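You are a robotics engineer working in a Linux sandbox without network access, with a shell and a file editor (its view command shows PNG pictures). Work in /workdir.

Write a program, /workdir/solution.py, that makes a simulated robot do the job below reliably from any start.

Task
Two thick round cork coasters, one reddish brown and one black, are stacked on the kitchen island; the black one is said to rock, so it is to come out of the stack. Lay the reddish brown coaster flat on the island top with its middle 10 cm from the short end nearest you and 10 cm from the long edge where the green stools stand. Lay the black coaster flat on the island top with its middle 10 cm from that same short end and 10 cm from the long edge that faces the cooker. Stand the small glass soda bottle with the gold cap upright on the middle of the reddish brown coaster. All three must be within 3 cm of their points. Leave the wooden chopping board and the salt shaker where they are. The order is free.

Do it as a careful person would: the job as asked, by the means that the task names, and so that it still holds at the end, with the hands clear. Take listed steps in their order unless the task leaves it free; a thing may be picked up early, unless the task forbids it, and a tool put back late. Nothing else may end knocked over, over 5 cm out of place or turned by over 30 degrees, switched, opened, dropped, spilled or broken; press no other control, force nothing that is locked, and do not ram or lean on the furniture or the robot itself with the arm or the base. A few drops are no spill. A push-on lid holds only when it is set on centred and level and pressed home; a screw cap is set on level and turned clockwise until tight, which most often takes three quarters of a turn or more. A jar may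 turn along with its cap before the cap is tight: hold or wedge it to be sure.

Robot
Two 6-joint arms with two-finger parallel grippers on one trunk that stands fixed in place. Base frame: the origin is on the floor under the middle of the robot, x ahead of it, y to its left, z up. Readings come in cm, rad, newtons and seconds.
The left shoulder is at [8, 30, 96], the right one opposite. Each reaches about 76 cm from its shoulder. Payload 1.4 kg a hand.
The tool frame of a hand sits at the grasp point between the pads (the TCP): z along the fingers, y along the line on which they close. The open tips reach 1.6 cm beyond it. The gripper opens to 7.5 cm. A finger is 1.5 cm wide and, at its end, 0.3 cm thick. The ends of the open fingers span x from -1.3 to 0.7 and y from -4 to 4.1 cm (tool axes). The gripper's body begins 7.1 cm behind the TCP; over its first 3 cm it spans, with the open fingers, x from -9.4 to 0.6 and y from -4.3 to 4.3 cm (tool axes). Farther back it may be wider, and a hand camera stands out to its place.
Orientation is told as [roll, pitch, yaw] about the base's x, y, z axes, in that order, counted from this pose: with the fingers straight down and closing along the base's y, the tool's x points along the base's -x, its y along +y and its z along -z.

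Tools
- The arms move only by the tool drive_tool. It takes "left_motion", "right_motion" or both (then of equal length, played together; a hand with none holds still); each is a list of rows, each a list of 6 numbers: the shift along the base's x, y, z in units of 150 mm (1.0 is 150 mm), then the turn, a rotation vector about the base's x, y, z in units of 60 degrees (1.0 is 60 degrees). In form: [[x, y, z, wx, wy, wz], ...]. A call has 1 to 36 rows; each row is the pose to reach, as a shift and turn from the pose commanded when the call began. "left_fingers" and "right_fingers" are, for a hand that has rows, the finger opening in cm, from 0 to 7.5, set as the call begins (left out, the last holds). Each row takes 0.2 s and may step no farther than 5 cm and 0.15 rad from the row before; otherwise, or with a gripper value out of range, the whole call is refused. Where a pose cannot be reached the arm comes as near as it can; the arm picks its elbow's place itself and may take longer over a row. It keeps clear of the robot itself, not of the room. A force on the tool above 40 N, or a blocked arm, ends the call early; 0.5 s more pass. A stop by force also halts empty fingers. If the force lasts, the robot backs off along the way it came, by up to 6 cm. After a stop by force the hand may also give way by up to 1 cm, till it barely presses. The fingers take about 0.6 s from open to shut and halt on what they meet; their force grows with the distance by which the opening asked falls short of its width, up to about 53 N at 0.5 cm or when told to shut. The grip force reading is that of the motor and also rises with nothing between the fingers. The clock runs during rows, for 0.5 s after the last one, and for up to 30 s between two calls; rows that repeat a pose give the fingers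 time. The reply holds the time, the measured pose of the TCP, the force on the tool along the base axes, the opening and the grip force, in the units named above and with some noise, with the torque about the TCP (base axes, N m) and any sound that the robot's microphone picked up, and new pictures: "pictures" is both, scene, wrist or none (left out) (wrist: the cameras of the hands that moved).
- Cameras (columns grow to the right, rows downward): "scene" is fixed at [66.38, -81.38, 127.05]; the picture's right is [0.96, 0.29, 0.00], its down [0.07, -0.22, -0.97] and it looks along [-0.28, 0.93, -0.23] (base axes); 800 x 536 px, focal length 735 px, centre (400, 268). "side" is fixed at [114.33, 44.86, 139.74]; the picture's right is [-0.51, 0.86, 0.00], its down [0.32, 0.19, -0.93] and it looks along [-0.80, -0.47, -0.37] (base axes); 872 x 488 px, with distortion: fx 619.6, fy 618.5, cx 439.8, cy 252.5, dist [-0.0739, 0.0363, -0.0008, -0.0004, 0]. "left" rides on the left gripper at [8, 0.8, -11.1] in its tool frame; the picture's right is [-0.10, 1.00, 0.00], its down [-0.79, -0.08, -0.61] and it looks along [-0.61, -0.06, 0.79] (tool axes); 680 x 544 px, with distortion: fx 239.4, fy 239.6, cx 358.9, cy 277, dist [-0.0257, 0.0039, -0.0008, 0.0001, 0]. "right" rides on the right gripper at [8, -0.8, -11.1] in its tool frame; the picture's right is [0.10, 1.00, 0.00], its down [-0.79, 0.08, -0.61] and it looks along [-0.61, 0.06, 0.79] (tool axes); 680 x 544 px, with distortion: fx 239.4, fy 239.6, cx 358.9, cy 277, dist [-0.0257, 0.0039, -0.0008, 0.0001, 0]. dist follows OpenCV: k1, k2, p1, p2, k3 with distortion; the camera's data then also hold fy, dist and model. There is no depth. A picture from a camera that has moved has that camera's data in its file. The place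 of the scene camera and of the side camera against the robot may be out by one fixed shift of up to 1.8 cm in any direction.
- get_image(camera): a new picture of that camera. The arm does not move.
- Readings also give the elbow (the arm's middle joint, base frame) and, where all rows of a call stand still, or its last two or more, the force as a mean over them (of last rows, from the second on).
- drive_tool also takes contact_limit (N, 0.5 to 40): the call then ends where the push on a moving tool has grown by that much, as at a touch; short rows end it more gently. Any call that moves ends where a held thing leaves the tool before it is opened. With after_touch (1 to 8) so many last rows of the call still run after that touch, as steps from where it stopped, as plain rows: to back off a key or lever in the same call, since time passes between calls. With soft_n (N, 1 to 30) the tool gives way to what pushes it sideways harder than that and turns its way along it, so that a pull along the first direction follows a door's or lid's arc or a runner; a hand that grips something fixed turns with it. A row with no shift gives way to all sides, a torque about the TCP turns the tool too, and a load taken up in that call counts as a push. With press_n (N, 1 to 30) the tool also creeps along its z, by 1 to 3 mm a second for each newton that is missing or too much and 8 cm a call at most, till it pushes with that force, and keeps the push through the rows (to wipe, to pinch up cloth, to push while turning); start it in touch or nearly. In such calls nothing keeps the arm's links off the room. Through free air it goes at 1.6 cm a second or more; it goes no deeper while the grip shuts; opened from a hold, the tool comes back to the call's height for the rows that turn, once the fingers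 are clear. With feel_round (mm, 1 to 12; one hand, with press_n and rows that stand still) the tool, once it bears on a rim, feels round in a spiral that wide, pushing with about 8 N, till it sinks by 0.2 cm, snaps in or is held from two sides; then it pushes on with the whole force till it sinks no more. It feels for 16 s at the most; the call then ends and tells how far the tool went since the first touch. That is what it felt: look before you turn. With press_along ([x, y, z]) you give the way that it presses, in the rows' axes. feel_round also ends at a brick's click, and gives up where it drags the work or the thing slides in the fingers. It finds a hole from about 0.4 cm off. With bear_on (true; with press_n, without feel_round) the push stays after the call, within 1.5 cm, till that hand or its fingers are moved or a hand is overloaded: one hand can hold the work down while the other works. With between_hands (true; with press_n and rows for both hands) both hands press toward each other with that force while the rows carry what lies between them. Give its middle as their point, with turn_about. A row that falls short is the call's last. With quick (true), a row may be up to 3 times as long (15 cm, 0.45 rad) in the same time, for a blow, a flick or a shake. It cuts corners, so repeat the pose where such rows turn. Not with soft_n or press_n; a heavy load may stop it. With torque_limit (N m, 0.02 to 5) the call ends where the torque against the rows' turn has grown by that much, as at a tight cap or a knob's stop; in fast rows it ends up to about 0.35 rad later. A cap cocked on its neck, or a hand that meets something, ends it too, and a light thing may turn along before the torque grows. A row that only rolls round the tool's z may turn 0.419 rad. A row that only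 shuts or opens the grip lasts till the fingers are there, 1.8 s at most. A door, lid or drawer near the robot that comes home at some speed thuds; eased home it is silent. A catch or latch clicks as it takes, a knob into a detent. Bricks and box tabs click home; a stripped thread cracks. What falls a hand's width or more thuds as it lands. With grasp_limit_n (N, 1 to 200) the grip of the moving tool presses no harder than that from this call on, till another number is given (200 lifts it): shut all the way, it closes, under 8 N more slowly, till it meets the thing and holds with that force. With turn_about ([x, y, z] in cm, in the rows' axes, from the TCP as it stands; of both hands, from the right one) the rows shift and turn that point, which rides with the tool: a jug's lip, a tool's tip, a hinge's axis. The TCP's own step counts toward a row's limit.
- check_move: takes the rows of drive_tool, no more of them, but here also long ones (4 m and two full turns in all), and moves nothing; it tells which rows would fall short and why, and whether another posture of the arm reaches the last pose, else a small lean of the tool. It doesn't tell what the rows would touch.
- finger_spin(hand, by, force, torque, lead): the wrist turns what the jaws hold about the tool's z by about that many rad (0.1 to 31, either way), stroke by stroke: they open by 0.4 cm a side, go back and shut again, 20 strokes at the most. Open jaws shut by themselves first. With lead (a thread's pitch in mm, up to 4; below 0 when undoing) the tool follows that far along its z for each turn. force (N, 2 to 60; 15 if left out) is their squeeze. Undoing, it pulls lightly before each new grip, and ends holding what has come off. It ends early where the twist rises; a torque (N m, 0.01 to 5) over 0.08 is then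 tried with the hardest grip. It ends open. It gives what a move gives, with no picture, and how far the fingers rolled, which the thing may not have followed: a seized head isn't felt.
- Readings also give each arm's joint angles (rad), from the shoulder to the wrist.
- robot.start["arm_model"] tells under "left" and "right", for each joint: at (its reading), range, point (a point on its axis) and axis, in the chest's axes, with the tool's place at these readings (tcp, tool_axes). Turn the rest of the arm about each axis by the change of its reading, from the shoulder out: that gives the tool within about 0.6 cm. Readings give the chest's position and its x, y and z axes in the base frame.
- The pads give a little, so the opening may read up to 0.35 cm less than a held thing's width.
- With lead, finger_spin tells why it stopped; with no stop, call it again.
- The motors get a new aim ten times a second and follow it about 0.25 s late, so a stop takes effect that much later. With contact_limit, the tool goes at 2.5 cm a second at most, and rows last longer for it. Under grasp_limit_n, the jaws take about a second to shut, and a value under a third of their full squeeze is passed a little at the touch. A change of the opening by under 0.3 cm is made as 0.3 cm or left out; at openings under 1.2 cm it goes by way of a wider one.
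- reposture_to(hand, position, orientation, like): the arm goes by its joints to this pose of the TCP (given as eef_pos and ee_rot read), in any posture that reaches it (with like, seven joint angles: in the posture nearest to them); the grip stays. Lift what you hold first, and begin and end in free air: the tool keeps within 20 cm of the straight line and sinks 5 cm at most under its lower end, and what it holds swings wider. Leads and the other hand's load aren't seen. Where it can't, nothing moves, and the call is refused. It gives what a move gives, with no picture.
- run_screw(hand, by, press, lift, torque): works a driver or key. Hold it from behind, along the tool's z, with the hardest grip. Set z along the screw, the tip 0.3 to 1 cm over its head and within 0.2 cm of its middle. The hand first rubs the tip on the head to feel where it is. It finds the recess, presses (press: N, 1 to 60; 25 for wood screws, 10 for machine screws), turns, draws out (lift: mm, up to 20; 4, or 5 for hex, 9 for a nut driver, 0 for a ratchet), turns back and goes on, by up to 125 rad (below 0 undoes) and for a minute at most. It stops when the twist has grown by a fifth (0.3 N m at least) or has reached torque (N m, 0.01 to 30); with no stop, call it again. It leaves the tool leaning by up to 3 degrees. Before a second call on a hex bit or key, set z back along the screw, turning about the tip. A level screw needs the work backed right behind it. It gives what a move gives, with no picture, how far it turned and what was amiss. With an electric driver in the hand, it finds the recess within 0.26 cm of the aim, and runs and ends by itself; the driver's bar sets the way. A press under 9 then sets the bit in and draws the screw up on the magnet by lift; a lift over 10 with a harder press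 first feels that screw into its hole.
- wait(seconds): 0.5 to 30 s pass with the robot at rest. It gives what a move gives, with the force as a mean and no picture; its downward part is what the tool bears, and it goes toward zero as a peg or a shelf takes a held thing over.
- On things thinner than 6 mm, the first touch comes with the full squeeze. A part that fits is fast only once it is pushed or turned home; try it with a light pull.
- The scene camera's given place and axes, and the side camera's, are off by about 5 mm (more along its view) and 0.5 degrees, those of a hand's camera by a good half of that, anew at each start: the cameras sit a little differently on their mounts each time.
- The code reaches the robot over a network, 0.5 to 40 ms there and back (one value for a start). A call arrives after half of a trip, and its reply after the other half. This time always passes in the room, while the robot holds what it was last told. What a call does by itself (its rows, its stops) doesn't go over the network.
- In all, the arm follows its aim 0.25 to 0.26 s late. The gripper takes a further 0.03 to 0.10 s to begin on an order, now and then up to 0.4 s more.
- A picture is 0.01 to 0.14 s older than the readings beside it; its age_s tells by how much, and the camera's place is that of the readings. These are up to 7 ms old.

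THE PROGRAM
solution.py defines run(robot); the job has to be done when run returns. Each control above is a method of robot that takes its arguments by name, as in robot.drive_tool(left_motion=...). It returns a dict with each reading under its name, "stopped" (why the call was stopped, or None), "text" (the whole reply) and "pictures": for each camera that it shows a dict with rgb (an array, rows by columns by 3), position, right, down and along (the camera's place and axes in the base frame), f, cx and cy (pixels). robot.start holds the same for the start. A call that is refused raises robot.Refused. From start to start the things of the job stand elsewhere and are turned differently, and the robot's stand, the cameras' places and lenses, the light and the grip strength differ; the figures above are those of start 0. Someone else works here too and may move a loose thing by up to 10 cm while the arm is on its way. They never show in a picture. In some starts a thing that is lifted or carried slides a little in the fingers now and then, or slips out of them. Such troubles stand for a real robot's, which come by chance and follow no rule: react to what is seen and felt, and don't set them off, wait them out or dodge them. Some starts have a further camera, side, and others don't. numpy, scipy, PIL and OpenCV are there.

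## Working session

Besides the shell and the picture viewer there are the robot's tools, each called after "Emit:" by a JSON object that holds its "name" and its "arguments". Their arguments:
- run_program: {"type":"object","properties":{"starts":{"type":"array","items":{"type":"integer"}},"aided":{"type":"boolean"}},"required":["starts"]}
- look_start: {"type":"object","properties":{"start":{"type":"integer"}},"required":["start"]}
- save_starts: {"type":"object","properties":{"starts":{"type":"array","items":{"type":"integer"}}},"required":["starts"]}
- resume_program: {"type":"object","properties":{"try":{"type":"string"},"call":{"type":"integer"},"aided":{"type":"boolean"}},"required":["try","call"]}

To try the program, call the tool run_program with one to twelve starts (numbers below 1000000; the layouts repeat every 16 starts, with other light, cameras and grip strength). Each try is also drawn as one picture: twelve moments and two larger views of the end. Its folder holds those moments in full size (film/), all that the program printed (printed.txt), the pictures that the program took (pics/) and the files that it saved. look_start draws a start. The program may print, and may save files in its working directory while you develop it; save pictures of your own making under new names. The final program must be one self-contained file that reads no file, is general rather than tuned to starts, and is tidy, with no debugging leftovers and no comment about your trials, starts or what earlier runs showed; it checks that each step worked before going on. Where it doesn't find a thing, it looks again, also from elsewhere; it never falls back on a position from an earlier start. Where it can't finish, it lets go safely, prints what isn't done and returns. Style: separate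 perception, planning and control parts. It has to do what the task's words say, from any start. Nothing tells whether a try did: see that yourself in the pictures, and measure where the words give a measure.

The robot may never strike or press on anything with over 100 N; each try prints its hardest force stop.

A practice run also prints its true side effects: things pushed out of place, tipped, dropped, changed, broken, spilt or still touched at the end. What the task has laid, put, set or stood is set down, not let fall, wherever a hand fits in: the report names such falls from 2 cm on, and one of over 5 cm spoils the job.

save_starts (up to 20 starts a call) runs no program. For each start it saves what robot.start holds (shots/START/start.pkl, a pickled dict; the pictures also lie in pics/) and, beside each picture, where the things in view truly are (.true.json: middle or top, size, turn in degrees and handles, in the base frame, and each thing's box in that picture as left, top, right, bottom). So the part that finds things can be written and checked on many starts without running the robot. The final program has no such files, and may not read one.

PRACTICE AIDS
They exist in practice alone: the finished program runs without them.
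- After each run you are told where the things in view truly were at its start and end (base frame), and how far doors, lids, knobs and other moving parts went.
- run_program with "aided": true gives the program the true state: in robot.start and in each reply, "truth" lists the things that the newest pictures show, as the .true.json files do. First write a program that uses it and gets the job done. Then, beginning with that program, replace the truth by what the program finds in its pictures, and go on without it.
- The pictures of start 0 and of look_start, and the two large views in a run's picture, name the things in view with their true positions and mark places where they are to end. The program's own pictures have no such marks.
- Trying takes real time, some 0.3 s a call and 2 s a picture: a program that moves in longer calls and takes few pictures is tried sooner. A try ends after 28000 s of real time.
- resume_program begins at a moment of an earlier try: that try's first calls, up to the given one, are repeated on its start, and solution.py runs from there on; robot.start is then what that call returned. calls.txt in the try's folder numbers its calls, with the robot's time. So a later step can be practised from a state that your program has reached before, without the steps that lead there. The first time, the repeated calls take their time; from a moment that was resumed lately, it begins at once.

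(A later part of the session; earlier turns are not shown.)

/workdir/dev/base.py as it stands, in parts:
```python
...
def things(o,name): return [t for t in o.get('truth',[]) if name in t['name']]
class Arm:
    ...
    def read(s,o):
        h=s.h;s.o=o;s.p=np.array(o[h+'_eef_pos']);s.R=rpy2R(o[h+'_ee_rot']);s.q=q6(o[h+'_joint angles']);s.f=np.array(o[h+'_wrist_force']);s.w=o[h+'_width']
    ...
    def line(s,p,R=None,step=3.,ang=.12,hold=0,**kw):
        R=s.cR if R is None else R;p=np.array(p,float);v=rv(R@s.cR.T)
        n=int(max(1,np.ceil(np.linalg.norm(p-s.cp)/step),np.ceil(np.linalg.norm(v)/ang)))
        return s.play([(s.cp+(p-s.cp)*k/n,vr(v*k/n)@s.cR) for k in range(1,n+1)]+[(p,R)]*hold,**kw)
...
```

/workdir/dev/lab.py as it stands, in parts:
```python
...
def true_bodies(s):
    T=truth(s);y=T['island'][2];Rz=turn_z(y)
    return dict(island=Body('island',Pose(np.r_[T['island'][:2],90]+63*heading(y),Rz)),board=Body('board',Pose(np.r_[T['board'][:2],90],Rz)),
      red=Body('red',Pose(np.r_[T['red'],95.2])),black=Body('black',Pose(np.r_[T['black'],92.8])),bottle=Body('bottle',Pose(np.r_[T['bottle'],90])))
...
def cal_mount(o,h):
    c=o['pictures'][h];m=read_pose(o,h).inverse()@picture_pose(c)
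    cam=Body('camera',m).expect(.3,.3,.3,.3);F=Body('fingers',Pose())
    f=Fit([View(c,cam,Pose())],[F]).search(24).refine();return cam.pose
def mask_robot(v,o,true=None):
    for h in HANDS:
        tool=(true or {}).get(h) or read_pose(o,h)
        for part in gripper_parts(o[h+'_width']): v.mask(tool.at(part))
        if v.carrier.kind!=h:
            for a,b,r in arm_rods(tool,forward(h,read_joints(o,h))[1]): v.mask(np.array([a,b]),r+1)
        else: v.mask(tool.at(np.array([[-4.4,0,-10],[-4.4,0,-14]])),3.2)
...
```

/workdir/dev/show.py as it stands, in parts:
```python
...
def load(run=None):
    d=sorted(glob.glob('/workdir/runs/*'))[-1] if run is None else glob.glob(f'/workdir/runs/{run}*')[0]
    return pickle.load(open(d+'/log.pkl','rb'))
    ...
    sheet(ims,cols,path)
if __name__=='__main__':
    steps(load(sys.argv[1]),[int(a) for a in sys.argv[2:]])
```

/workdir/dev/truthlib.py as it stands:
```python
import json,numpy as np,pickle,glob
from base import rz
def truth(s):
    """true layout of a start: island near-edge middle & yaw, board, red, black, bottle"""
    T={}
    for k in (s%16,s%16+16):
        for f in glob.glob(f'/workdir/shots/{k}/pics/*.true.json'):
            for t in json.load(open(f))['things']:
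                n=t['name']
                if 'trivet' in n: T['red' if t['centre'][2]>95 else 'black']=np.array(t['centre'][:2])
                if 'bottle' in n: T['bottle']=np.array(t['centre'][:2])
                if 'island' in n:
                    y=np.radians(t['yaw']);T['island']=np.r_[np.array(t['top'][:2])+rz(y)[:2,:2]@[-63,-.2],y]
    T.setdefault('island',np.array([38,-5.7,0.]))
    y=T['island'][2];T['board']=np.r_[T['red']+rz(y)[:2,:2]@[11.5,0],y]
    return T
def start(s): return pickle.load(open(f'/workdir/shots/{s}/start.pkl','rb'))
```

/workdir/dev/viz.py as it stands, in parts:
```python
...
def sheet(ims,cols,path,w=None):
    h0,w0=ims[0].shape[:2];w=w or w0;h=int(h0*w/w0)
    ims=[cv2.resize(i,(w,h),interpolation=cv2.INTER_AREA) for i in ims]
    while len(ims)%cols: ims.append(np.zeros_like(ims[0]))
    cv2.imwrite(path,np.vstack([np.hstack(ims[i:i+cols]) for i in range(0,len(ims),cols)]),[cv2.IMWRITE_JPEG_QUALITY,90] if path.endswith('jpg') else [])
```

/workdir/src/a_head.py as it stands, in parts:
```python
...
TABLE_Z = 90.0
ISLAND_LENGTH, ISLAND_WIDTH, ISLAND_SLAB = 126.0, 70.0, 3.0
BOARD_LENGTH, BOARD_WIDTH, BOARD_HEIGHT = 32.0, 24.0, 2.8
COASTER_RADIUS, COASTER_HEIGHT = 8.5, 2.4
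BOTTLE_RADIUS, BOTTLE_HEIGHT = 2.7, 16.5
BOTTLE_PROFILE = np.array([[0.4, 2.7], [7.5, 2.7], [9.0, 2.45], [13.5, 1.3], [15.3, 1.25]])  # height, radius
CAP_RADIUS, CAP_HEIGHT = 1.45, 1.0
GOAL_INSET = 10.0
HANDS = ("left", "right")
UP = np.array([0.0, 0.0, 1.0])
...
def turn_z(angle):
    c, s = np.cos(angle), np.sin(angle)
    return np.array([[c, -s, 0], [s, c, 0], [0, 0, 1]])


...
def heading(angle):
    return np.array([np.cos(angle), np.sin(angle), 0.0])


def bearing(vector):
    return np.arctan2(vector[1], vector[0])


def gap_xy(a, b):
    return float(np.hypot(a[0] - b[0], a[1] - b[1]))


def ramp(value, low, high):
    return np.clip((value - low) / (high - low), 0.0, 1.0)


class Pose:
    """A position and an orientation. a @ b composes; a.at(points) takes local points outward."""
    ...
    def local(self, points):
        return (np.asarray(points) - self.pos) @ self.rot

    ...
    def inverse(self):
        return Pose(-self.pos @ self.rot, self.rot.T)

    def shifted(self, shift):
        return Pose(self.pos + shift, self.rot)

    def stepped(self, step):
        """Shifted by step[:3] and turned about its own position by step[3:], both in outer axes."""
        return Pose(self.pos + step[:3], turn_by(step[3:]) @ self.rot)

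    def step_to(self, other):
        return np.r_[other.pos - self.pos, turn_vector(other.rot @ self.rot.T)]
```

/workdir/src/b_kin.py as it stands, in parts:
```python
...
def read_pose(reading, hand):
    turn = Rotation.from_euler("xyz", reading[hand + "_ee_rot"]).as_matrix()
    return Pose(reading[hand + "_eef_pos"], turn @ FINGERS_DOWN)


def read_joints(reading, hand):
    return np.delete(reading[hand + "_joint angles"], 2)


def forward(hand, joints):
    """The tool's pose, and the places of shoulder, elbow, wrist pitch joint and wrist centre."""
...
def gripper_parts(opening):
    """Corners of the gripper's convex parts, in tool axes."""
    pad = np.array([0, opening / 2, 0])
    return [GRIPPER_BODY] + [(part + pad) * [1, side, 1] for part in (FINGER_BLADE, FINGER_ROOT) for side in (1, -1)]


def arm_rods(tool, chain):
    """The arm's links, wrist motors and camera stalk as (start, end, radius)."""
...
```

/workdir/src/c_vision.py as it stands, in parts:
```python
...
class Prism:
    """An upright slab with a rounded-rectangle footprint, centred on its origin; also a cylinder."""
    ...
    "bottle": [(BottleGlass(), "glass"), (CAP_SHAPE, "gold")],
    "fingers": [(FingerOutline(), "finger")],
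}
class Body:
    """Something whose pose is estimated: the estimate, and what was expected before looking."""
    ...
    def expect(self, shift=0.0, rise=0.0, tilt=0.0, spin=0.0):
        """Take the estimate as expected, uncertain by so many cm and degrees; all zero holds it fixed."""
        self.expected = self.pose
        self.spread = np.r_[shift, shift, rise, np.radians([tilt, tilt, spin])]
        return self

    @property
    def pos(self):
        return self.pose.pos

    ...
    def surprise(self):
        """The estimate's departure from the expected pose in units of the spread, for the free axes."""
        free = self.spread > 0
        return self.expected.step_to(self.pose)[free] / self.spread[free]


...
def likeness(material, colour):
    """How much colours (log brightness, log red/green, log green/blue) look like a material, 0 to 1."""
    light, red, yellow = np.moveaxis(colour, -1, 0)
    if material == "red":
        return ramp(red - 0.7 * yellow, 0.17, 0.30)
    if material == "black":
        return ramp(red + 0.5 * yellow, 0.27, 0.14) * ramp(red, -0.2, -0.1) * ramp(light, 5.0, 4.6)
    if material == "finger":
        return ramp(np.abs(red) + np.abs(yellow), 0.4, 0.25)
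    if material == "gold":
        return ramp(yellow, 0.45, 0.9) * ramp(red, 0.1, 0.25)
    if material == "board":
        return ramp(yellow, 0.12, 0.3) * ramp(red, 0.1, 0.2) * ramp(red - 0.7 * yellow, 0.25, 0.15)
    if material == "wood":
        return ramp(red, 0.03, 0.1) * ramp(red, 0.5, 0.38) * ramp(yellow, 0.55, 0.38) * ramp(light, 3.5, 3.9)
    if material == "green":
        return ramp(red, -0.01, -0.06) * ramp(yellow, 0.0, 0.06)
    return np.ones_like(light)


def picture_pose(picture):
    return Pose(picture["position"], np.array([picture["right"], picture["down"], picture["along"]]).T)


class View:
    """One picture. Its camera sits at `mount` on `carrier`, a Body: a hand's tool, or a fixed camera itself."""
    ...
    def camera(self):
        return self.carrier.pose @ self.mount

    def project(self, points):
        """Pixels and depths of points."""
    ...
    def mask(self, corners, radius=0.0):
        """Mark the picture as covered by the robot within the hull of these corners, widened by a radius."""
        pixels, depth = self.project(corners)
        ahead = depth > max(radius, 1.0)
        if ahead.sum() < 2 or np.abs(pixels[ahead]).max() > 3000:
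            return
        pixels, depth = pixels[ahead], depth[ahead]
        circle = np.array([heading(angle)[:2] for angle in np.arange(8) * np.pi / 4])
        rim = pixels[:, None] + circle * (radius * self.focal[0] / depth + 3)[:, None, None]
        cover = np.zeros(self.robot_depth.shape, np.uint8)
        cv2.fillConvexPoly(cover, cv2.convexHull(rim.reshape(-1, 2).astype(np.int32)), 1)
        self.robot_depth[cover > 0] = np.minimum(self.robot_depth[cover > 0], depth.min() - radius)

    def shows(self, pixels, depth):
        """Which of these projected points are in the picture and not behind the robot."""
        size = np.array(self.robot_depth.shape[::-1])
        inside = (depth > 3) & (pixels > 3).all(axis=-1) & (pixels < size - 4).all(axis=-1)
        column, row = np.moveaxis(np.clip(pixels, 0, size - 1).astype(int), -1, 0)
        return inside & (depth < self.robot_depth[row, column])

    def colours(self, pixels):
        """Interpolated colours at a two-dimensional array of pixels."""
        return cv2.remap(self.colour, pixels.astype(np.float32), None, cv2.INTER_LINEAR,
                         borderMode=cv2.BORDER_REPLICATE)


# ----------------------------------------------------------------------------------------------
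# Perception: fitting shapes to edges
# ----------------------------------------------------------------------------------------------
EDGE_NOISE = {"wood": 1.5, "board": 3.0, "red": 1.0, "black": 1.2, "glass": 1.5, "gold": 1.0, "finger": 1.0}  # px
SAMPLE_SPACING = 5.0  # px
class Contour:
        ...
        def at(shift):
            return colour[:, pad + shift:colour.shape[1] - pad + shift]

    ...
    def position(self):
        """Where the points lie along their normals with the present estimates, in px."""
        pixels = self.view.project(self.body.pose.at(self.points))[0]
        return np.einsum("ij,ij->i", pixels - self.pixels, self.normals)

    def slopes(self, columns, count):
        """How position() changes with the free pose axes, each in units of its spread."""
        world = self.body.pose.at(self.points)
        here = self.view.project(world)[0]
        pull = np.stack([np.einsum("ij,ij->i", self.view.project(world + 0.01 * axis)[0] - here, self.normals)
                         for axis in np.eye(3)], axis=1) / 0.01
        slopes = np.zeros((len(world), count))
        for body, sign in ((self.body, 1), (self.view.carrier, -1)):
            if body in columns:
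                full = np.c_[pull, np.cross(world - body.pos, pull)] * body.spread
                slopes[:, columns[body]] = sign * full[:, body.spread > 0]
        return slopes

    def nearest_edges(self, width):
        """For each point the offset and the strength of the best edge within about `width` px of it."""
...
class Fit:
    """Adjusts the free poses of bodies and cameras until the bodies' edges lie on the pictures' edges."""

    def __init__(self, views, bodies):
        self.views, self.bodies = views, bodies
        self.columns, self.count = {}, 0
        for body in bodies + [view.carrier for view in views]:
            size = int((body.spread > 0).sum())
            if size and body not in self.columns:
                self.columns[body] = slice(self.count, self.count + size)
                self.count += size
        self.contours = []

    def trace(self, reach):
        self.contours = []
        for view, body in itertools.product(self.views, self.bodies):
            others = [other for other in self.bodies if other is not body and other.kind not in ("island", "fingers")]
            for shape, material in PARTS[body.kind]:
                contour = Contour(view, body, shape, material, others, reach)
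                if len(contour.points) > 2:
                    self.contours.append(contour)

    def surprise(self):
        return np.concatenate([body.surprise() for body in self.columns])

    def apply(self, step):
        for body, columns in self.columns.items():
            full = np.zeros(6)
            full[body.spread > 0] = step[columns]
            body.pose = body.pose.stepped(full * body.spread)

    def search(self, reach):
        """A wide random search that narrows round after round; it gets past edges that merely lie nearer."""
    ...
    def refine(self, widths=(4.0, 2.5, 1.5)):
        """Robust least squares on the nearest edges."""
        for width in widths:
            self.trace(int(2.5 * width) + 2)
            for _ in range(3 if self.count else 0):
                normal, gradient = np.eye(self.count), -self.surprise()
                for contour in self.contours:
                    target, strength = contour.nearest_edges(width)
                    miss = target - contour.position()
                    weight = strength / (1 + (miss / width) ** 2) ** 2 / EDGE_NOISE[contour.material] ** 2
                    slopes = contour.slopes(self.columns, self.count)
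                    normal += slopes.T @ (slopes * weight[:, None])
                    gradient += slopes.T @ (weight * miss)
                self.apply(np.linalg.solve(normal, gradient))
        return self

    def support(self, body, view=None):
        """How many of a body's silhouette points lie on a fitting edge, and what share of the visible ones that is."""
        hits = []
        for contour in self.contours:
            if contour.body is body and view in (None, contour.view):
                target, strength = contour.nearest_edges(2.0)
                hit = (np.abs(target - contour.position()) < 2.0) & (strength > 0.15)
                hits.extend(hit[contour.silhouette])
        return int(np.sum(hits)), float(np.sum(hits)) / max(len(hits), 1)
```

View /workdir/dev/o.jpg

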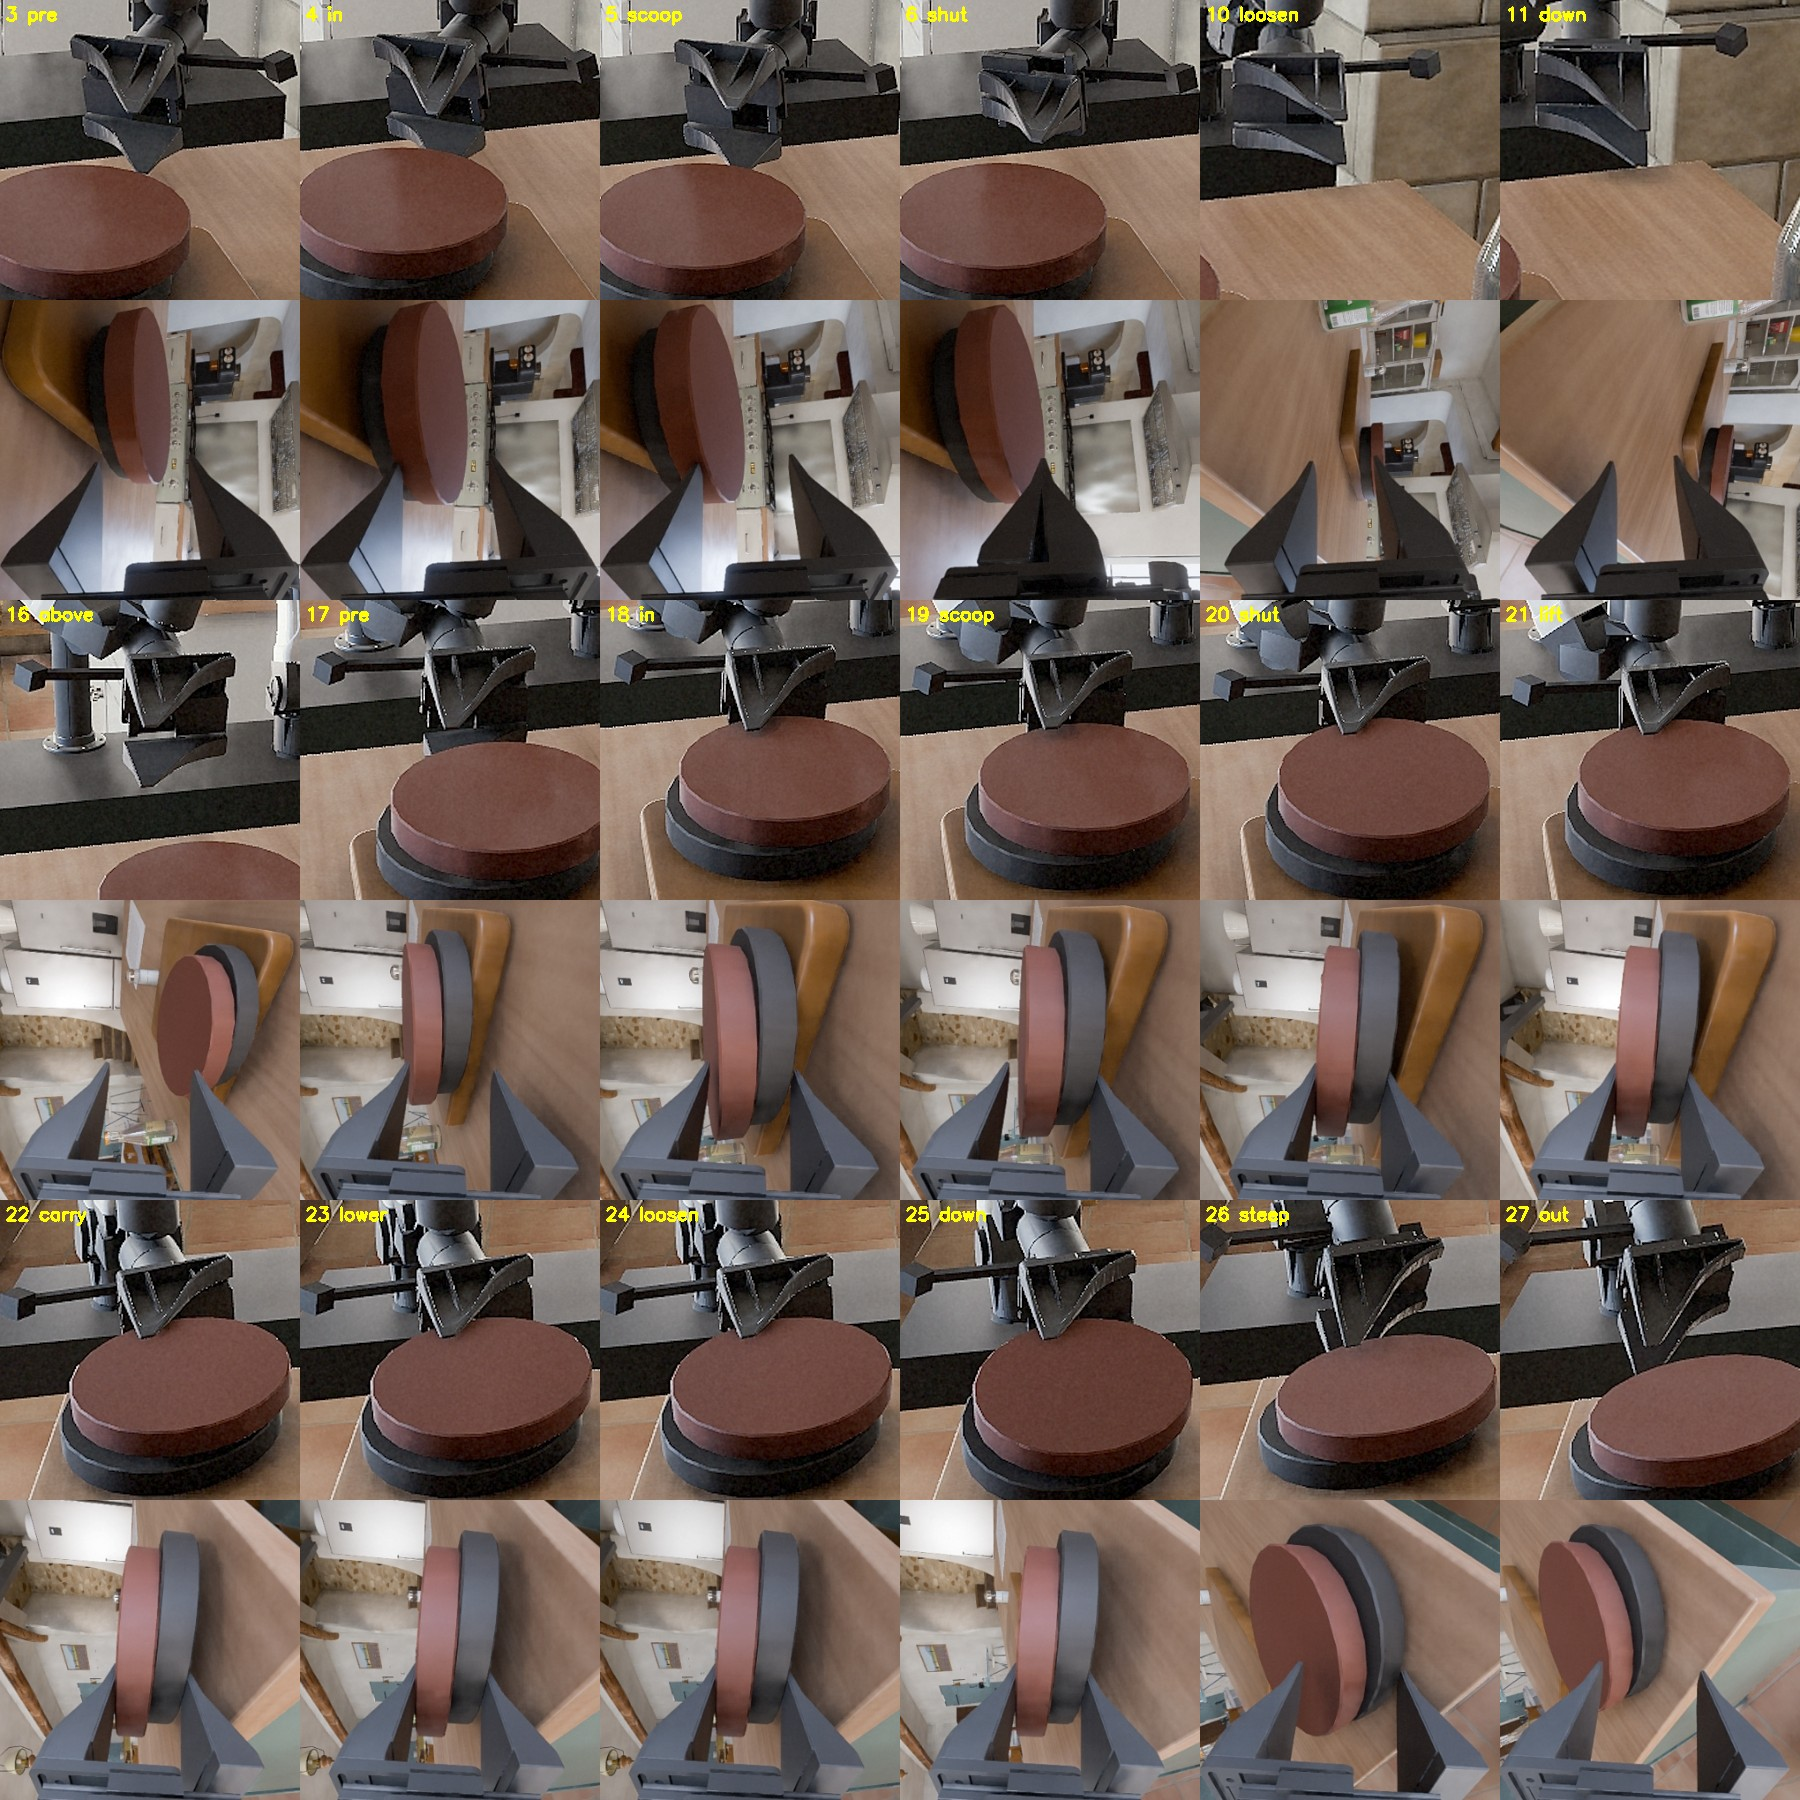

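```bash
cd /workdir/dev && cat > t_bot.py <<'E'
from lab import *
ims=[]
for s,cam in ((0,'scene'),(1,'scene'),(5,'scene'),(3,'scene'),(6,'scene'),(3,'side'),(2,'side'),(11,'side')):
    o=start(s);B=true_bodies(s);c=o['pictures'][cam]
    v=View(c,Body('camera',picture_pose(c)).expect(1.2,1.2,.5,.5),Pose());mask_robot(v,o)
    f=Fit([v],list(B.values())).search(30).search(10).refine()
    b=B['bottle'].pos;a=heading(bearing(b-v.camera.pos)-np.pi/2)
    U,Z=np.meshgrid(np.arange(-4,4,.033),np.arange(18,-1,-.033))
    px=v.project(b+U[...,None]*a+Z[...,None]*UP)[0]
    im=cv2.remap(c['rgb'][...,::-1],px.astype(np.float32),None,cv2.INTER_CUBIC)
    for z in range(0,18): cv2.line(im,(0,int((18-z)/.033)),(12 if z%5 else 25,int((18-z)/.033)),(0,255,255))
    for z,r in list(BOTTLE_PROFILE)+[(16.5,CAP_RADIUS),(16.5-CAP_HEIGHT,CAP_RADIUS)]:
        for sg in(1,-1): cv2.circle(im,(int((4+sg*r)/.033),int((18-z)/.033)),2,(255,0,255),-1)
    cv2.putText(im,'%.0f'%np.degrees(np.arctan2(v.camera.pos[2]-100,gap_xy(b,v.camera.pos))),(30,20),0,.6,(0,255,255),2)
    ims.append(im)
sheet(ims,8,'o.jpg')
E
python3 t_bot.py
```

```text
(no output)
```

View /workdir/dev/o.jpg

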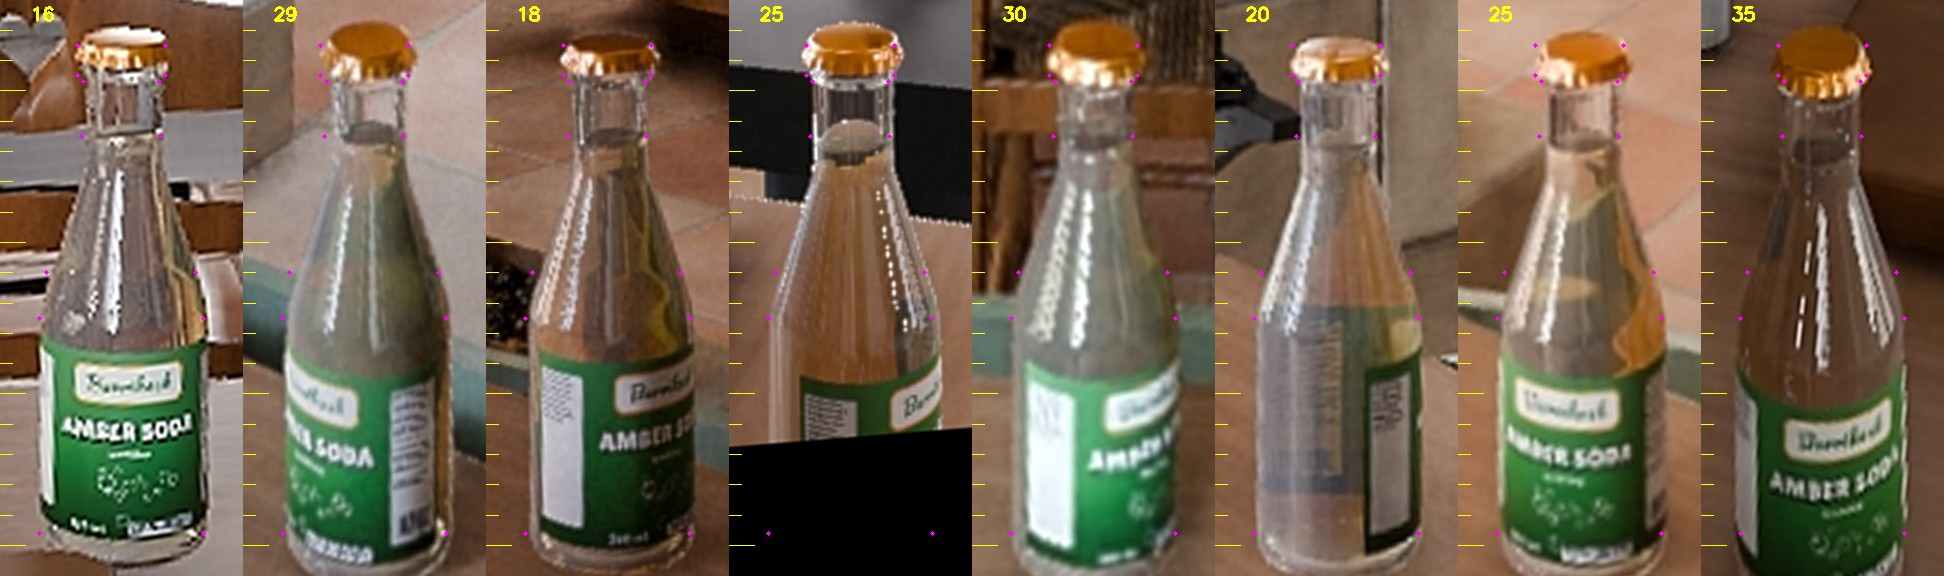

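```bash
cd /workdir && python3 - <<'E'
import re
p='src/a_head.py';s=open(p).read()
s=s.replace("BOTTLE_PROFILE = np.array([[0.4, 2.7], [7.5, 2.7], [9.0, 2.45], [13.5, 1.3], [15.3, 1.25]])  # height, radius","BOTTLE_PROFILE = np.array([[0.6, 2.7], [7.0, 2.7], [8.0, 2.58], [12.8, 1.2], [15.5, 1.15]])  # height, radius")
s=s.replace("CAP_RADIUS, CAP_HEIGHT = 1.45, 1.0","CAP_RADIUS, CAP_HEIGHT = 1.5, 0.7\nSHAKER_RADIUS, SHAKER_HEIGHT = 2.2, 8.0")
s=s.replace('''def ramp(value''','''def ring(radius, height, count):
    angles = np.arange(count) * 2 * np.pi / count
    return np.c_[radius * np.cos(angles), radius * np.sin(angles), np.full(count, height)]


def ramp(value''')
open(p,'w').write(s)
p='src/c_vision.py';s=open(p).read()
s=s.replace('''        self.expected = self.pose
        self.spread = np.r_[shift, shift, rise, np.radians([tilt, tilt, spin])]
        return self
''','''        sizes = np.r_[shift, shift, rise, np.radians([tilt, tilt, spin])]
        self.expected, self.spread = self.pose, np.diag(sizes)[:, sizes > 0]
        return self
''')
s=s.replace('''        free = self.spread > 0
        return self.expected.step_to(self.pose)[free] / self.spread[free]
''','''        return np.linalg.pinv(self.spread) @ self.expected.step_to(self.pose)
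''')
s=s.replace('''                full = np.c_[pull, np.cross(world - body.pos, pull)] * body.spread
                slopes[:, columns[body]] = sign * full[:, body.spread > 0]
''','''                slopes[:, columns[body]] = sign * np.c_[pull, np.cross(world - body.pos, pull)] @ body.spread
''')
s=s.replace("size = int((body.spread > 0).sum())","size = body.spread.shape[1]")
s=s.replace('''            full = np.zeros(6)
            full[body.spread > 0] = step[columns]
            body.pose = body.pose.stepped(full * body.spread)
''','''            body.pose = body.pose.stepped(body.spread @ step[columns])
''')
s=s.replace('''    def __init__(self, views, bodies):
        self.views, self.bodies = views, bodies
''','''    def __init__(self, views, bodies, others=()):
        self.views, self.bodies = views, bodies
        self.solids = [body for body in {*bodies, *others} if body.kind not in ("island", "fingers")]
''')
s=s.replace('''            others = [other for other in self.bodies if other is not body and other.kind not in ("island", "fingers")]
''','''            others = [other for other in self.solids if other is not body]
''')
s=s.replace('''        self.contours = []

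    def trace''','''        self.contours, self.normal = [], np.eye(self.count)

    def trace''')
s=s.replace('''                normal, gradient = np.eye(self.count), -self.surprise()
''','''                self.normal, gradient = np.eye(self.count), -self.surprise()
''').replace("                    normal += slopes.T","                    self.normal += slopes.T").replace("np.linalg.solve(normal, gradient)","np.linalg.solve(self.normal, gradient)")
i=s.index("    def support(self")
s=s[:i]+'''    def doubt(self, body):
        """The covariance left in a body's pose. Neighbouring edge points err together, so each counts in part."""
        identity = np.eye(self.count)
        columns = self.columns[body]
        left = np.linalg.inv(identity + (self.normal - identity) / 10)[columns, columns]
        return body.spread @ left @ body.spread.T

    def evidence(self, body=None, view=None):
        """The summed clearness (0 to 1 each) of the edges under the silhouette points, and their number."""
        total, count = 0.0, 0
        for contour in self.contours:
            if body in (None, contour.body) and view in (None, contour.view):
                target, strength = contour.nearest_edges(1.5)
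                clearness = ramp(strength, 0.2, 0.6) * np.exp(-0.5 * ((target - contour.position()) / 1.5) ** 2)
                total, count = total + clearness[contour.silhouette].sum(), count + contour.silhouette.sum()
        return total, count

    def match(self, body=None, view=None):
        total, count = self.evidence(body, view)
        return total / max(count, 8)


'''
s=s.replace('''    "fingers": [(FingerOutline''','''    "shaker": [(Prism(2 * SHAKER_RADIUS, 2 * SHAKER_RADIUS, SHAKER_RADIUS, 0, SHAKER_HEIGHT, 0.7), "glass")],
    "fingers": [(FingerOutline''')
s=s.replace('''    return np.ones_like(light)''','''    if material == "white":
        return ramp(np.abs(red) + np.abs(yellow), 0.25, 0.12) * ramp(light, 4.3, 4.8)
    return np.ones_like(light)''')
s=s.replace('''        circle = np.array([heading(angle)[:2] for angle in np.arange(8) * np.pi / 4])
        rim = pixels[:, None] + circle *''','''        rim = pixels[:, None] + ring(1, 0, 8)[:, :2] *''')
s=s.replace('''                         borderMode=cv2.BORDER_REPLICATE)
''','''                         borderMode=cv2.BORDER_REPLICATE)

    def sample(self, points):
        """The colours at a two-dimensional array of points, and which of the points the picture shows."""
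        pixels, depth = self.project(points)
        return self.colours(pixels), self.shows(pixels, depth)
''')
open(p,'w').write(s)
E
cat > src/d_find.py <<'E'
# ----------------------------------------------------------------------------------------------
# Perception: first guesses, from anywhere on the island
# ----------------------------------------------------------------------------------------------
def coaster_template(material):
    return [(np.r_[ring(3.5, 1.6, 6), ring(7.2, 1.2, 14)], material, 1.0), (ring(11, 1.2, 14), material, -0.7)]


def board_outline(inset):
    return Prism(BOARD_LENGTH - 2 * inset, BOARD_WIDTH - 2 * inset, 2.0, 0, 0, 4.0).ring + BOARD_HEIGHT / 2 * UP


# For each kind of thing: points, the material expected there, and the weight of seeing it.
TEMPLATES = {
    "red": coaster_template("red"),
    "black": coaster_template("black"),
    "board": [(board_outline(2.5), "timber", 1.0), (board_outline(-3), "timber", -1.0)],
    "bottle": [(ring(0.6, 16.1, 4), "gold", 1.0), (np.r_[ring(3.5, 16.1, 6), ring(0.5, 13.5, 2)], "gold", -1.0),
               (np.r_[ring(1.5, 2.5, 4), ring(1.5, 5.5, 4)], "green", 1.0), (ring(5.5, 4, 8), "green", -0.7)],
    "shaker": [(np.r_[ring(1, 1.5, 4), ring(1, 4, 4)], "white", 1.0), (ring(5, 3, 10), "white", -1.0)],
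}


def best_apart(poses, scores, count, distance):
    """The best-scoring poses that lie some distance apart."""
    chosen = []
    for index in np.argsort(-np.asarray(scores))[:3000]:
        if len(chosen) < count and all(gap_xy(poses[index].pos, other.pos) > distance for other in chosen):
            chosen.append(poses[index])
    return chosen


def island_guesses(view):
    """Island poses whose near end and long edges lie on borders of wood in this view."""
    along, across = np.arange(15.0, 115.0), np.arange(-90.0, 90.0)
    grid = np.stack(np.meshgrid(along, across, TABLE_Z, indexing="ij"), axis=-1)[:, :, 0]
    half, length = round(ISLAND_WIDTH / 2), 50
    poses, scores = [], []
    for yaw in np.radians(np.arange(-60, 61, 2.5)):
        colour, shown = view.sample(grid @ turn_z(yaw).T)
        wood = likeness("wood", colour)

        def border(axis, inward):
            inner, outer = (np.roll(colour, -way, axis) for way in (inward, -inward))
            contrast = np.linalg.norm((inner - outer) * [1, 2.5, 2], axis=-1)
            clear = np.roll(wood * shown, -2 * inward, axis) * np.roll(shown, inward, axis)
            return (ramp(contrast, 0.1, 0.4) * clear).astype(np.float32)

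        end = cv2.blur(border(0, 1), (2 * half, 1))
        sides = np.roll(border(1, 1), half, 1) + np.roll(border(1, -1), -half, 1)
        sides = cv2.blur(cv2.dilate(sides, np.ones((1, 3))), (1, length), anchor=(0, 0))
        score = (np.sqrt(np.maximum(end, 0)) * np.sqrt(np.maximum(sides, 0)))[2:length, half:-half]
        row, column = np.unravel_index(np.argmax(score), score.shape)
        poses.append(Pose(turn_z(yaw) @ (grid[row + 2, column + half] + [ISLAND_LENGTH / 2, 0, 0]), turn_z(yaw)))
        scores.append(score.max())
    return best_apart(poses, scores, 2, 8.0)


def thing_guesses(kind, views, island, levels):
    """Poses on the island's nearer part, at these heights, where the views show the thing's colours."""
    spacing, yaws = (2.5, np.radians(np.arange(0, 180, 15))) if kind == "board" else (1.0, [0.0])
    along, across = np.arange(0, 85, spacing) - ISLAND_LENGTH / 2, np.arange(0, ISLAND_WIDTH, spacing)
    places = island.pose.at(np.stack(np.meshgrid(along, across - ISLAND_WIDTH / 2, levels), axis=-1).reshape(-1, 3))
    poses, scores = [], []
    for yaw in yaws:
        rot = island.pose.rot @ turn_z(yaw)
        score = np.zeros(len(places))
        for view, (points, material, weight) in itertools.product(views, TEMPLATES[kind]):
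            colour, shown = view.sample(places[:, None] + points @ rot.T)
            score += weight * (likeness(material, colour) * shown).mean(axis=1)
        for index in np.argsort(-score)[:600]:
            poses.append(Pose(places[index], rot))
            scores.append(score[index])
    return best_apart(poses, scores, 3, 5.0)


def stool_side(views, island):
    """+1 where the green stools stand at the island's left long edge, -1 where at its right one."""
    along, out = np.meshgrid(np.arange(5.0, 100.0) - ISLAND_LENGTH / 2, np.arange(1.0, 8.0) + ISLAND_WIDTH / 2)
    green = {1: 0.0, -1: 0.0}
    for view, side in itertools.product(views, green):
        colour, shown = view.sample(island.pose.at(np.dstack([along, side * out, np.full(out.shape, -2.0)])))
        if side * island.pose.local(view.camera.pos)[1] > 0:
            green[side] += (likeness("green", colour) * shown).sum()
    return max(green, key=green.get)


E
cat > src/e_eyes.py <<'E'
# ----------------------------------------------------------------------------------------------
# Perception: what is believed about the hands and the things
# ----------------------------------------------------------------------------------------------
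class Trouble(Exception):
    """A step did not work out."""


class ArmError:
    """A Kalman filter for how an arm differs from its readings: joint zeros, base shift and turn, tool shift."""
    INITIAL = np.r_[np.radians([0.5, 0.5, 0.9, 3.5, 1.8, 2.2]), 1.1, 0.5, 0.2, np.radians([0.2, 0.8, 0.3]), [0.25] * 3]
    DRIFT = np.r_[np.radians([0.15, 0.2, 0.25, 0.4, 0.3, 0.3]), np.zeros(6), [0.2] * 3]

    def __init__(self, hand):
        self.hand = hand
        self.state, self.covariance = np.zeros(15), np.diag(self.INITIAL ** 2)
        self.last_joints = np.zeros(6)

    def frames(self, state):
        """The turn and shift of the whole arm, and the shift of its tool."""
        base = Pose(ARM_BASE[self.hand])
        return base.stepped(state[6:12]) @ base.inverse(), Pose(state[12:])

    def locate(self, joints, state=None):
        """The true tool pose and arm chain at these joint readings."""
        state = self.state if state is None else state
        outer, inner = self.frames(state)
        tool, chain = forward(self.hand, joints + state[:6])
        return outer @ tool @ inner, outer.at(chain)

    def joints_for(self, pose):
        """The joint readings at which the tool truly has this pose, or None."""
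        outer, inner = self.frames(self.state)
        joints = inverse(self.hand, outer.inverse() @ pose @ inner.inverse())
        return None if joints is None else joints - self.state[:6]

    def slopes(self, joints):
        here = self.locate(joints)[0]
        return np.array([here.step_to(self.locate(joints, self.state + 1e-4 * axis)[0]) for axis in np.eye(15)]).T / 1e-4

    def expect(self, joints):
        """The tool as a Body to be fitted. The farther the arm has gone since the last look, the less is known."""
        travel = min(1.0, 0.15 + np.abs(joints - self.last_joints).sum() / 2)
        self.covariance += travel * np.diag(self.DRIFT ** 2)
        self.last_joints = joints
        slopes = self.slopes(joints)
        tool = Body(self.hand, self.locate(joints)[0])
        tool.spread = np.linalg.cholesky(slopes @ self.covariance @ slopes.T)
        return tool

    def learn(self, pose, doubt):
        """Take in the fitted pose of the tool last expected, and the covariance that the fit left."""
        for _ in range(2):
            slopes = self.slopes(self.last_joints)
            expected = slopes @ self.covariance @ slopes.T
            gain = self.covariance @ slopes.T @ np.linalg.inv(expected)
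            self.state = self.state + gain @ self.locate(self.last_joints)[0].step_to(pose)
        kept = np.eye(15) - gain @ slopes
        self.covariance = kept @ self.covariance @ kept.T + gain @ doubt @ gain.T


GOOD_MATCH = {"island": 0.45, "board": 0.3, "red": 0.45, "black": 0.35, "bottle": 0.3, "shaker": 0.3}
LEVELS = {"red": (0.0, 2.6, 5.2), "black": (0.0, 2.6), "bottle": (0.0, 2.6), "board": (0.0,), "shaker": (0.0,)}


class Eyes:
    """Takes pictures and keeps from them the poses of the things and the errors of the arms."""

    def __init__(self, robot):
        self.robot = robot
        self.errors = {hand: ArmError(hand) for hand in HANDS}
        pictures = robot.start["pictures"]
        self.fixed = {name: Body(name, picture_pose(pictures[name])) for name in pictures if name not in HANDS}
        self.mounts = {}
        self.things = {}
        self.stool_side = 1

    def view(self, name):
        reading = self.robot.get_image(camera=name)
        picture = reading["pictures"][name]
        if name in self.fixed:
            view = View(picture, self.fixed[name].expect(0.15, 0.15, 0.1, 0.1), Pose())
        else:
            if name not in self.mounts:
                self.mounts[name] = self.measure_mount(picture, read_pose(reading, name))
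            view = View(picture, self.errors[name].expect(read_joints(reading, name)), self.mounts[name])
        view.reading = reading
        self.mask_robot(view)
        return view

    @staticmethod
    def measure_mount(picture, tool):
        """Where a hand's camera sits on its tool, from the outline of the open fingers."""
        camera = Body("camera", tool.inverse() @ picture_pose(picture)).expect(0.3, 0.3, 0.3, 0.3)
        fit = Fit([View(picture, camera, Pose())], [Body("fingers", Pose())]).search(24).refine()
        return camera.pose if fit.match() > 0.3 else camera.expected

    def mask_robot(self, view):
        view.robot_depth[:] = np.inf
        for hand in HANDS:
            tool, chain = self.errors[hand].locate(read_joints(view.reading, hand))
            for part in gripper_parts(view.reading[hand + "_width"]):
                view.mask(tool.at(part))
            for start, end, radius in arm_rods(tool, chain) if view.carrier.kind != hand else ():
                view.mask(np.array([start, end]), radius + 0.8)

    def learn_arms(self, fit):
        for view in fit.views:
            if view.carrier.kind in HANDS and fit.match(view=view) > 0.25:
                self.errors[view.carrier.kind].learn(view.carrier.pose, fit.doubt(view.carrier))

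    @staticmethod
    def align(view, bodies):
        """Find a camera's pose against fixed bodies, from several beginnings where it is much in doubt."""
        carrier, random = view.carrier, np.random.default_rng(0)
        expected, best = carrier.expected, (-1.0, None)
        for attempt in range(10 if np.abs(carrier.spread[3:]).max() > np.radians(1) else 1):
            carrier.pose = expected.stepped(carrier.spread @ random.normal(0, 1.2, 6) * (attempt > 0))
            carrier.expected = carrier.pose
            fit = Fit([view], bodies).search(40).search(14)
            carrier.expected = expected
            best = max(best, (fit.refine().match(), carrier.pose), key=lambda option: option[0])
            if best[0] > 0.7:
                break
        carrier.pose = best[1]
        return best[0]

    def find_island(self, views):
        """Try the guesses of all views until one suits both hands' pictures."""
        for view in views:
            if view.carrier.kind in self.fixed:
                view.carrier.expect(1.3, 1.3, 0.5, 0.5)
        for pose in (pose for view in views for pose in island_guesses(view)):
            island = Body("island", pose)
            for view in views:
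                view.carrier.pose = view.carrier.expected
            matches = [self.align(view, [island]) for view in views if view.carrier.kind in HANDS]
            if min(matches) > GOOD_MATCH["island"]:
                for view in views:
                    if view.carrier.kind in self.fixed:
                        self.align(view, [island])
                Fit(views, [island.expect(5.0, 0, 0, 5.0)]).refine()
                self.things["island"] = island.expect()
                self.stool_side = stool_side(views, island)
                return True
        return False

    def find(self, kind, views):
        """Search the island for a thing; it is forgotten where it isn't found."""
        self.things.pop(kind, None)
        guesses = thing_guesses(kind, views, self.things["island"], LEVELS[kind])
        if kind == "black" and "red" in self.things and self.things["red"].pos[2] > TABLE_Z + 1.5:
            guesses.append(self.things["red"].pose.shifted(-COASTER_HEIGHT * UP))
        spreads = [view.carrier.spread for view in views]
        for view in views:
            view.carrier.spread = np.zeros((6, 0))
        best = (0.0, None)
        for pose in guesses:
            body = Body(kind, pose).expect(2.0, 0.7 * (len(LEVELS[kind]) > 1), 0, 8.0 * (kind == "board"))
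            fit = Fit(views, [body], self.things.values()).search(24).search(10).refine()
            if fit.match() > GOOD_MATCH[kind] * 0.6:
                best = max(best, (fit.evidence()[0] * fit.match(), body), key=lambda option: option[0])
        for view, spread in zip(views, spreads):
            view.carrier.spread = spread
        if best[1]:
            self.things[kind] = best[1].expect()
        return kind in self.things
E
cat > dev/t_surv.py <<'E'
from lab import *
class Fake:
    def __init__(s,n):
        L=pickle.load(open(f'../runs/006_start{n}/log.pkl','rb'));s.start=start(n);s.P={}
        for e in L:
            if e['tag'] in('survey','fixed'):
                for k in e['o']['pictures']: s.P[k]=e['o']
    def get_image(s,camera): return s.P[camera]
if __name__=='__main__':
  for n in (0,1,3,5,6,7,8,9,11,13):
    t=time.time();E=Eyes(Fake(n));V=[E.view(k) for k in (*E.fixed,*HANDS)];B=true_bodies(n)
    g=[[(gap_xy(p.pos,B['island'].pos)) for p in island_guesses(v)] for v in V]
    ok=E.find_island(V);t1=time.time()-t
    print(n,ok,np.round(g).tolist(),'%.1f'%t1,E.stool_side,end=' ')
    if not ok: print();continue
    for k in ('red','black','board','bottle','shaker'): E.find(k,V)
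    for k,b in E.things.items():
        if k!='island': b.expect(1,.3*(k in('red','black')),0,2*(k=='board'))
    E.things['island'].expect(3,0,0,3)
    f=Fit(V,list(E.things.values())).refine()
    print('%.1f'%(time.time()-t),[round(f.match(view=v),2) for v in V])
    I=E.things['island'].pose@Pose([-63,0,0]);IT=B['island'].pose@Pose([-63,0,0])
    print('   ',' '.join(f"{k}:{(I.local(b.pos)-IT.local(B[k].pos)).round(1) if k in B and k!='island' else (I.pos-IT.pos).round(1) if k=='island' else I.local(b.pos).round(0)} {f.match(b):.2f}" for k,b in E.things.items()))
E
python3 - <<'E'
p='/workdir/src/c_vision.py';s=open(p).read()
s=s.replace('''    if material == "wood":''','''    if material == "timber":
        return ramp(yellow, 0.2, 0.55) * ramp(red - 0.7 * yellow, 0.25, 0.15)
    if material == "wood":''')
open(p,'w').write(s)
E
cd dev && time python3 t_surv.py
```

```text
Traceback (most recent call last):
  File "/workdir/dev/t_surv.py", line 11, in <module>
    t=time.time();E=Eyes(Fake(n));V=[E.view(k) for k in (*E.fixed,*HANDS)];B=true_bodies(n)
                                     ~~~~~~^^^
  File "<string>", line 769, in view
  File "<string>", line 782, in mask_robot
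  File "<string>", line 138, in read_joints
KeyError: 'left_joint angles'

real	0m0.521s
user	0m0.508s
sys	0m0.114s
```

```bash
cd /workdir/dev && python3 -c "
from lab import *
L=pickle.load(open('../runs/006_start0/log.pkl','rb'))
for e in L[:8]: print(e['tag'],list(e['o']),list(e['o']['pictures']))
print(L[4]['o']['text']); print(L[3]['o']['text'])"
```

```text
up ['stopped', 'text', 't', 'left_eef_pos', 'left_ee_rot', 'left_wrist_force', 'left_ft_torque', 'left_width', 'left_grip_force', 'left_joint angles', 'left_elbow', 'right_eef_pos', 'right_ee_rot', 'right_wrist_force', 'right_ft_torque', 'right_width', 'right_grip_force', 'right_joint angles', 'right_elbow', "left joints allow a turn about the tool's z of", 'chest position', 'chest axes', 'truth', 'pictures'] []
survey ['stopped', 'text', 't', 'left_eef_pos', 'left_ee_rot', 'left_wrist_force', 'left_mean force', 'left_ft_torque', 'left_width', 'left_grip_force', 'left_joint angles', 'left_elbow', 'right_eef_pos', 'right_ee_rot', 'right_wrist_force', 'right_mean force', 'right_ft_torque', 'right_width', 'right_grip_force', 'right_joint angles', 'right_elbow', "left joints allow a turn about the tool's z of", 'chest position', 'chest axes', 'truth', 'pictures'] ['left']
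up ['stopped', 'text', 't', 'left_eef_pos', 'left_ee_rot', 'left_wrist_force', 'left_ft_torque', 'left_width', 'left_grip_force', 'left_joint angles', 'left_elbow', 'right_eef_pos', 'right_ee_rot', 'right_wrist_force', 'right_ft_torque', 'right_width', 'right_grip_force', 'right_joint angles', 'right_elbow', "right joints allow a turn about the tool's z of", 'chest position', 'chest axes', 'truth', 'pictures'] []
survey ['stopped', 'text', 't', 'left_eef_pos', 'left_ee_rot', 'left_wrist_force', 'left_mean force', 'left_ft_torque', 'left_width', 'left_grip_force', 'left_joint angles', 'left_elbow', 'right_eef_pos', 'right_ee_rot', 'right_wrist_force', 'right_mean force', 'right_ft_torque', 'right_width', 'right_grip_force', 'right_joint angles', 'right_elbow', "right joints allow a turn about the tool's z of", 'chest position', 'chest axes', 'truth', 'pictures'] ['right']
fixed ['stopped', 'text', 'taken', 'truth', 'pictures'] ['scene']
fixed ['stopped', 'text', 'taken', 'truth', 'pictures'] ['side']
cal 4 34 90 ['stopped', 'text', 't', 'left_eef_pos', 'left_ee_rot', 'left_wrist_force', 'left_mean force', 'left_ft_torque', 'left_width', 'left_grip_force', 'left_joint angles', 'left_elbow', 'right_eef_pos', 'right_ee_rot', 'right_wrist_force', 'right_mean force', 'right_ft_torque', 'right_width', 'right_grip_force', 'right_joint angles', 'right_elbow', "left joints allow a turn about the tool's z of", 'chest position', 'chest axes', 'truth', 'pictures'] ['left']
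cal -45 10 0 ['stopped', 'text', 't', 'left_eef_pos', 'left_ee_rot', 'left_wrist_force', 'left_mean force', 'left_ft_torque', 'left_width', 'left_grip_force', 'left_joint angles', 'left_elbow', 'right_eef_pos', 'right_ee_rot', 'right_wrist_force', 'right_mean force', 'right_ft_torque', 'right_width', 'right_grip_force', 'right_joint angles', 'right_elbow', "left joints allow a turn about the tool's z of", 'chest position', 'chest axes', 'truth', 'pictures'] ['left']
taken
t: 7.8
left_eef_pos: [32.89, 25.31, 116.66]
left_ee_rot: [-0.003, -0.646, -0.337]
left_wrist_force: [-0.2, 0.9, -1.6]
left_mean force: [-0.38, 0.98, -1.34]
left_ft_torque: [0.04, 0.06, 0.01]
left_width: 7.51
left_grip_force: 0.1
left_joint angles: [0.119, -0.171, 0.0, 1.267, 1.412, 1.438, -0.175]
left_elbow: [3.51, 30.29, 122.01]
right_eef_pos: [33.07, -25.32, 116.7]
right_ee_rot: [0.002, -0.651, 0.338]
right_wrist_force: [-0.6, -0.5, -3.0]
right_mean force: [-1.18, -0.65, -4.01]
right_ft_torque: [0.0, -0.03, -0.04]
right_width: 7.51
right_grip_force: 0.1
right_joint angles: [0.117, -0.171, 0.0, 1.267, 1.405, 1.435, -0.176]
right_elbow: [3.5, -30.28, 122.0]
right joints allow a turn about the tool's z of: [2.443, -1.92]
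chest position: [0.02, 0.01, 96.0]
chest axes: [[1.0, 0.0, 0.0], [0.0, 1.0, 0.0], [0.0, 0.0, 1.0]]
```

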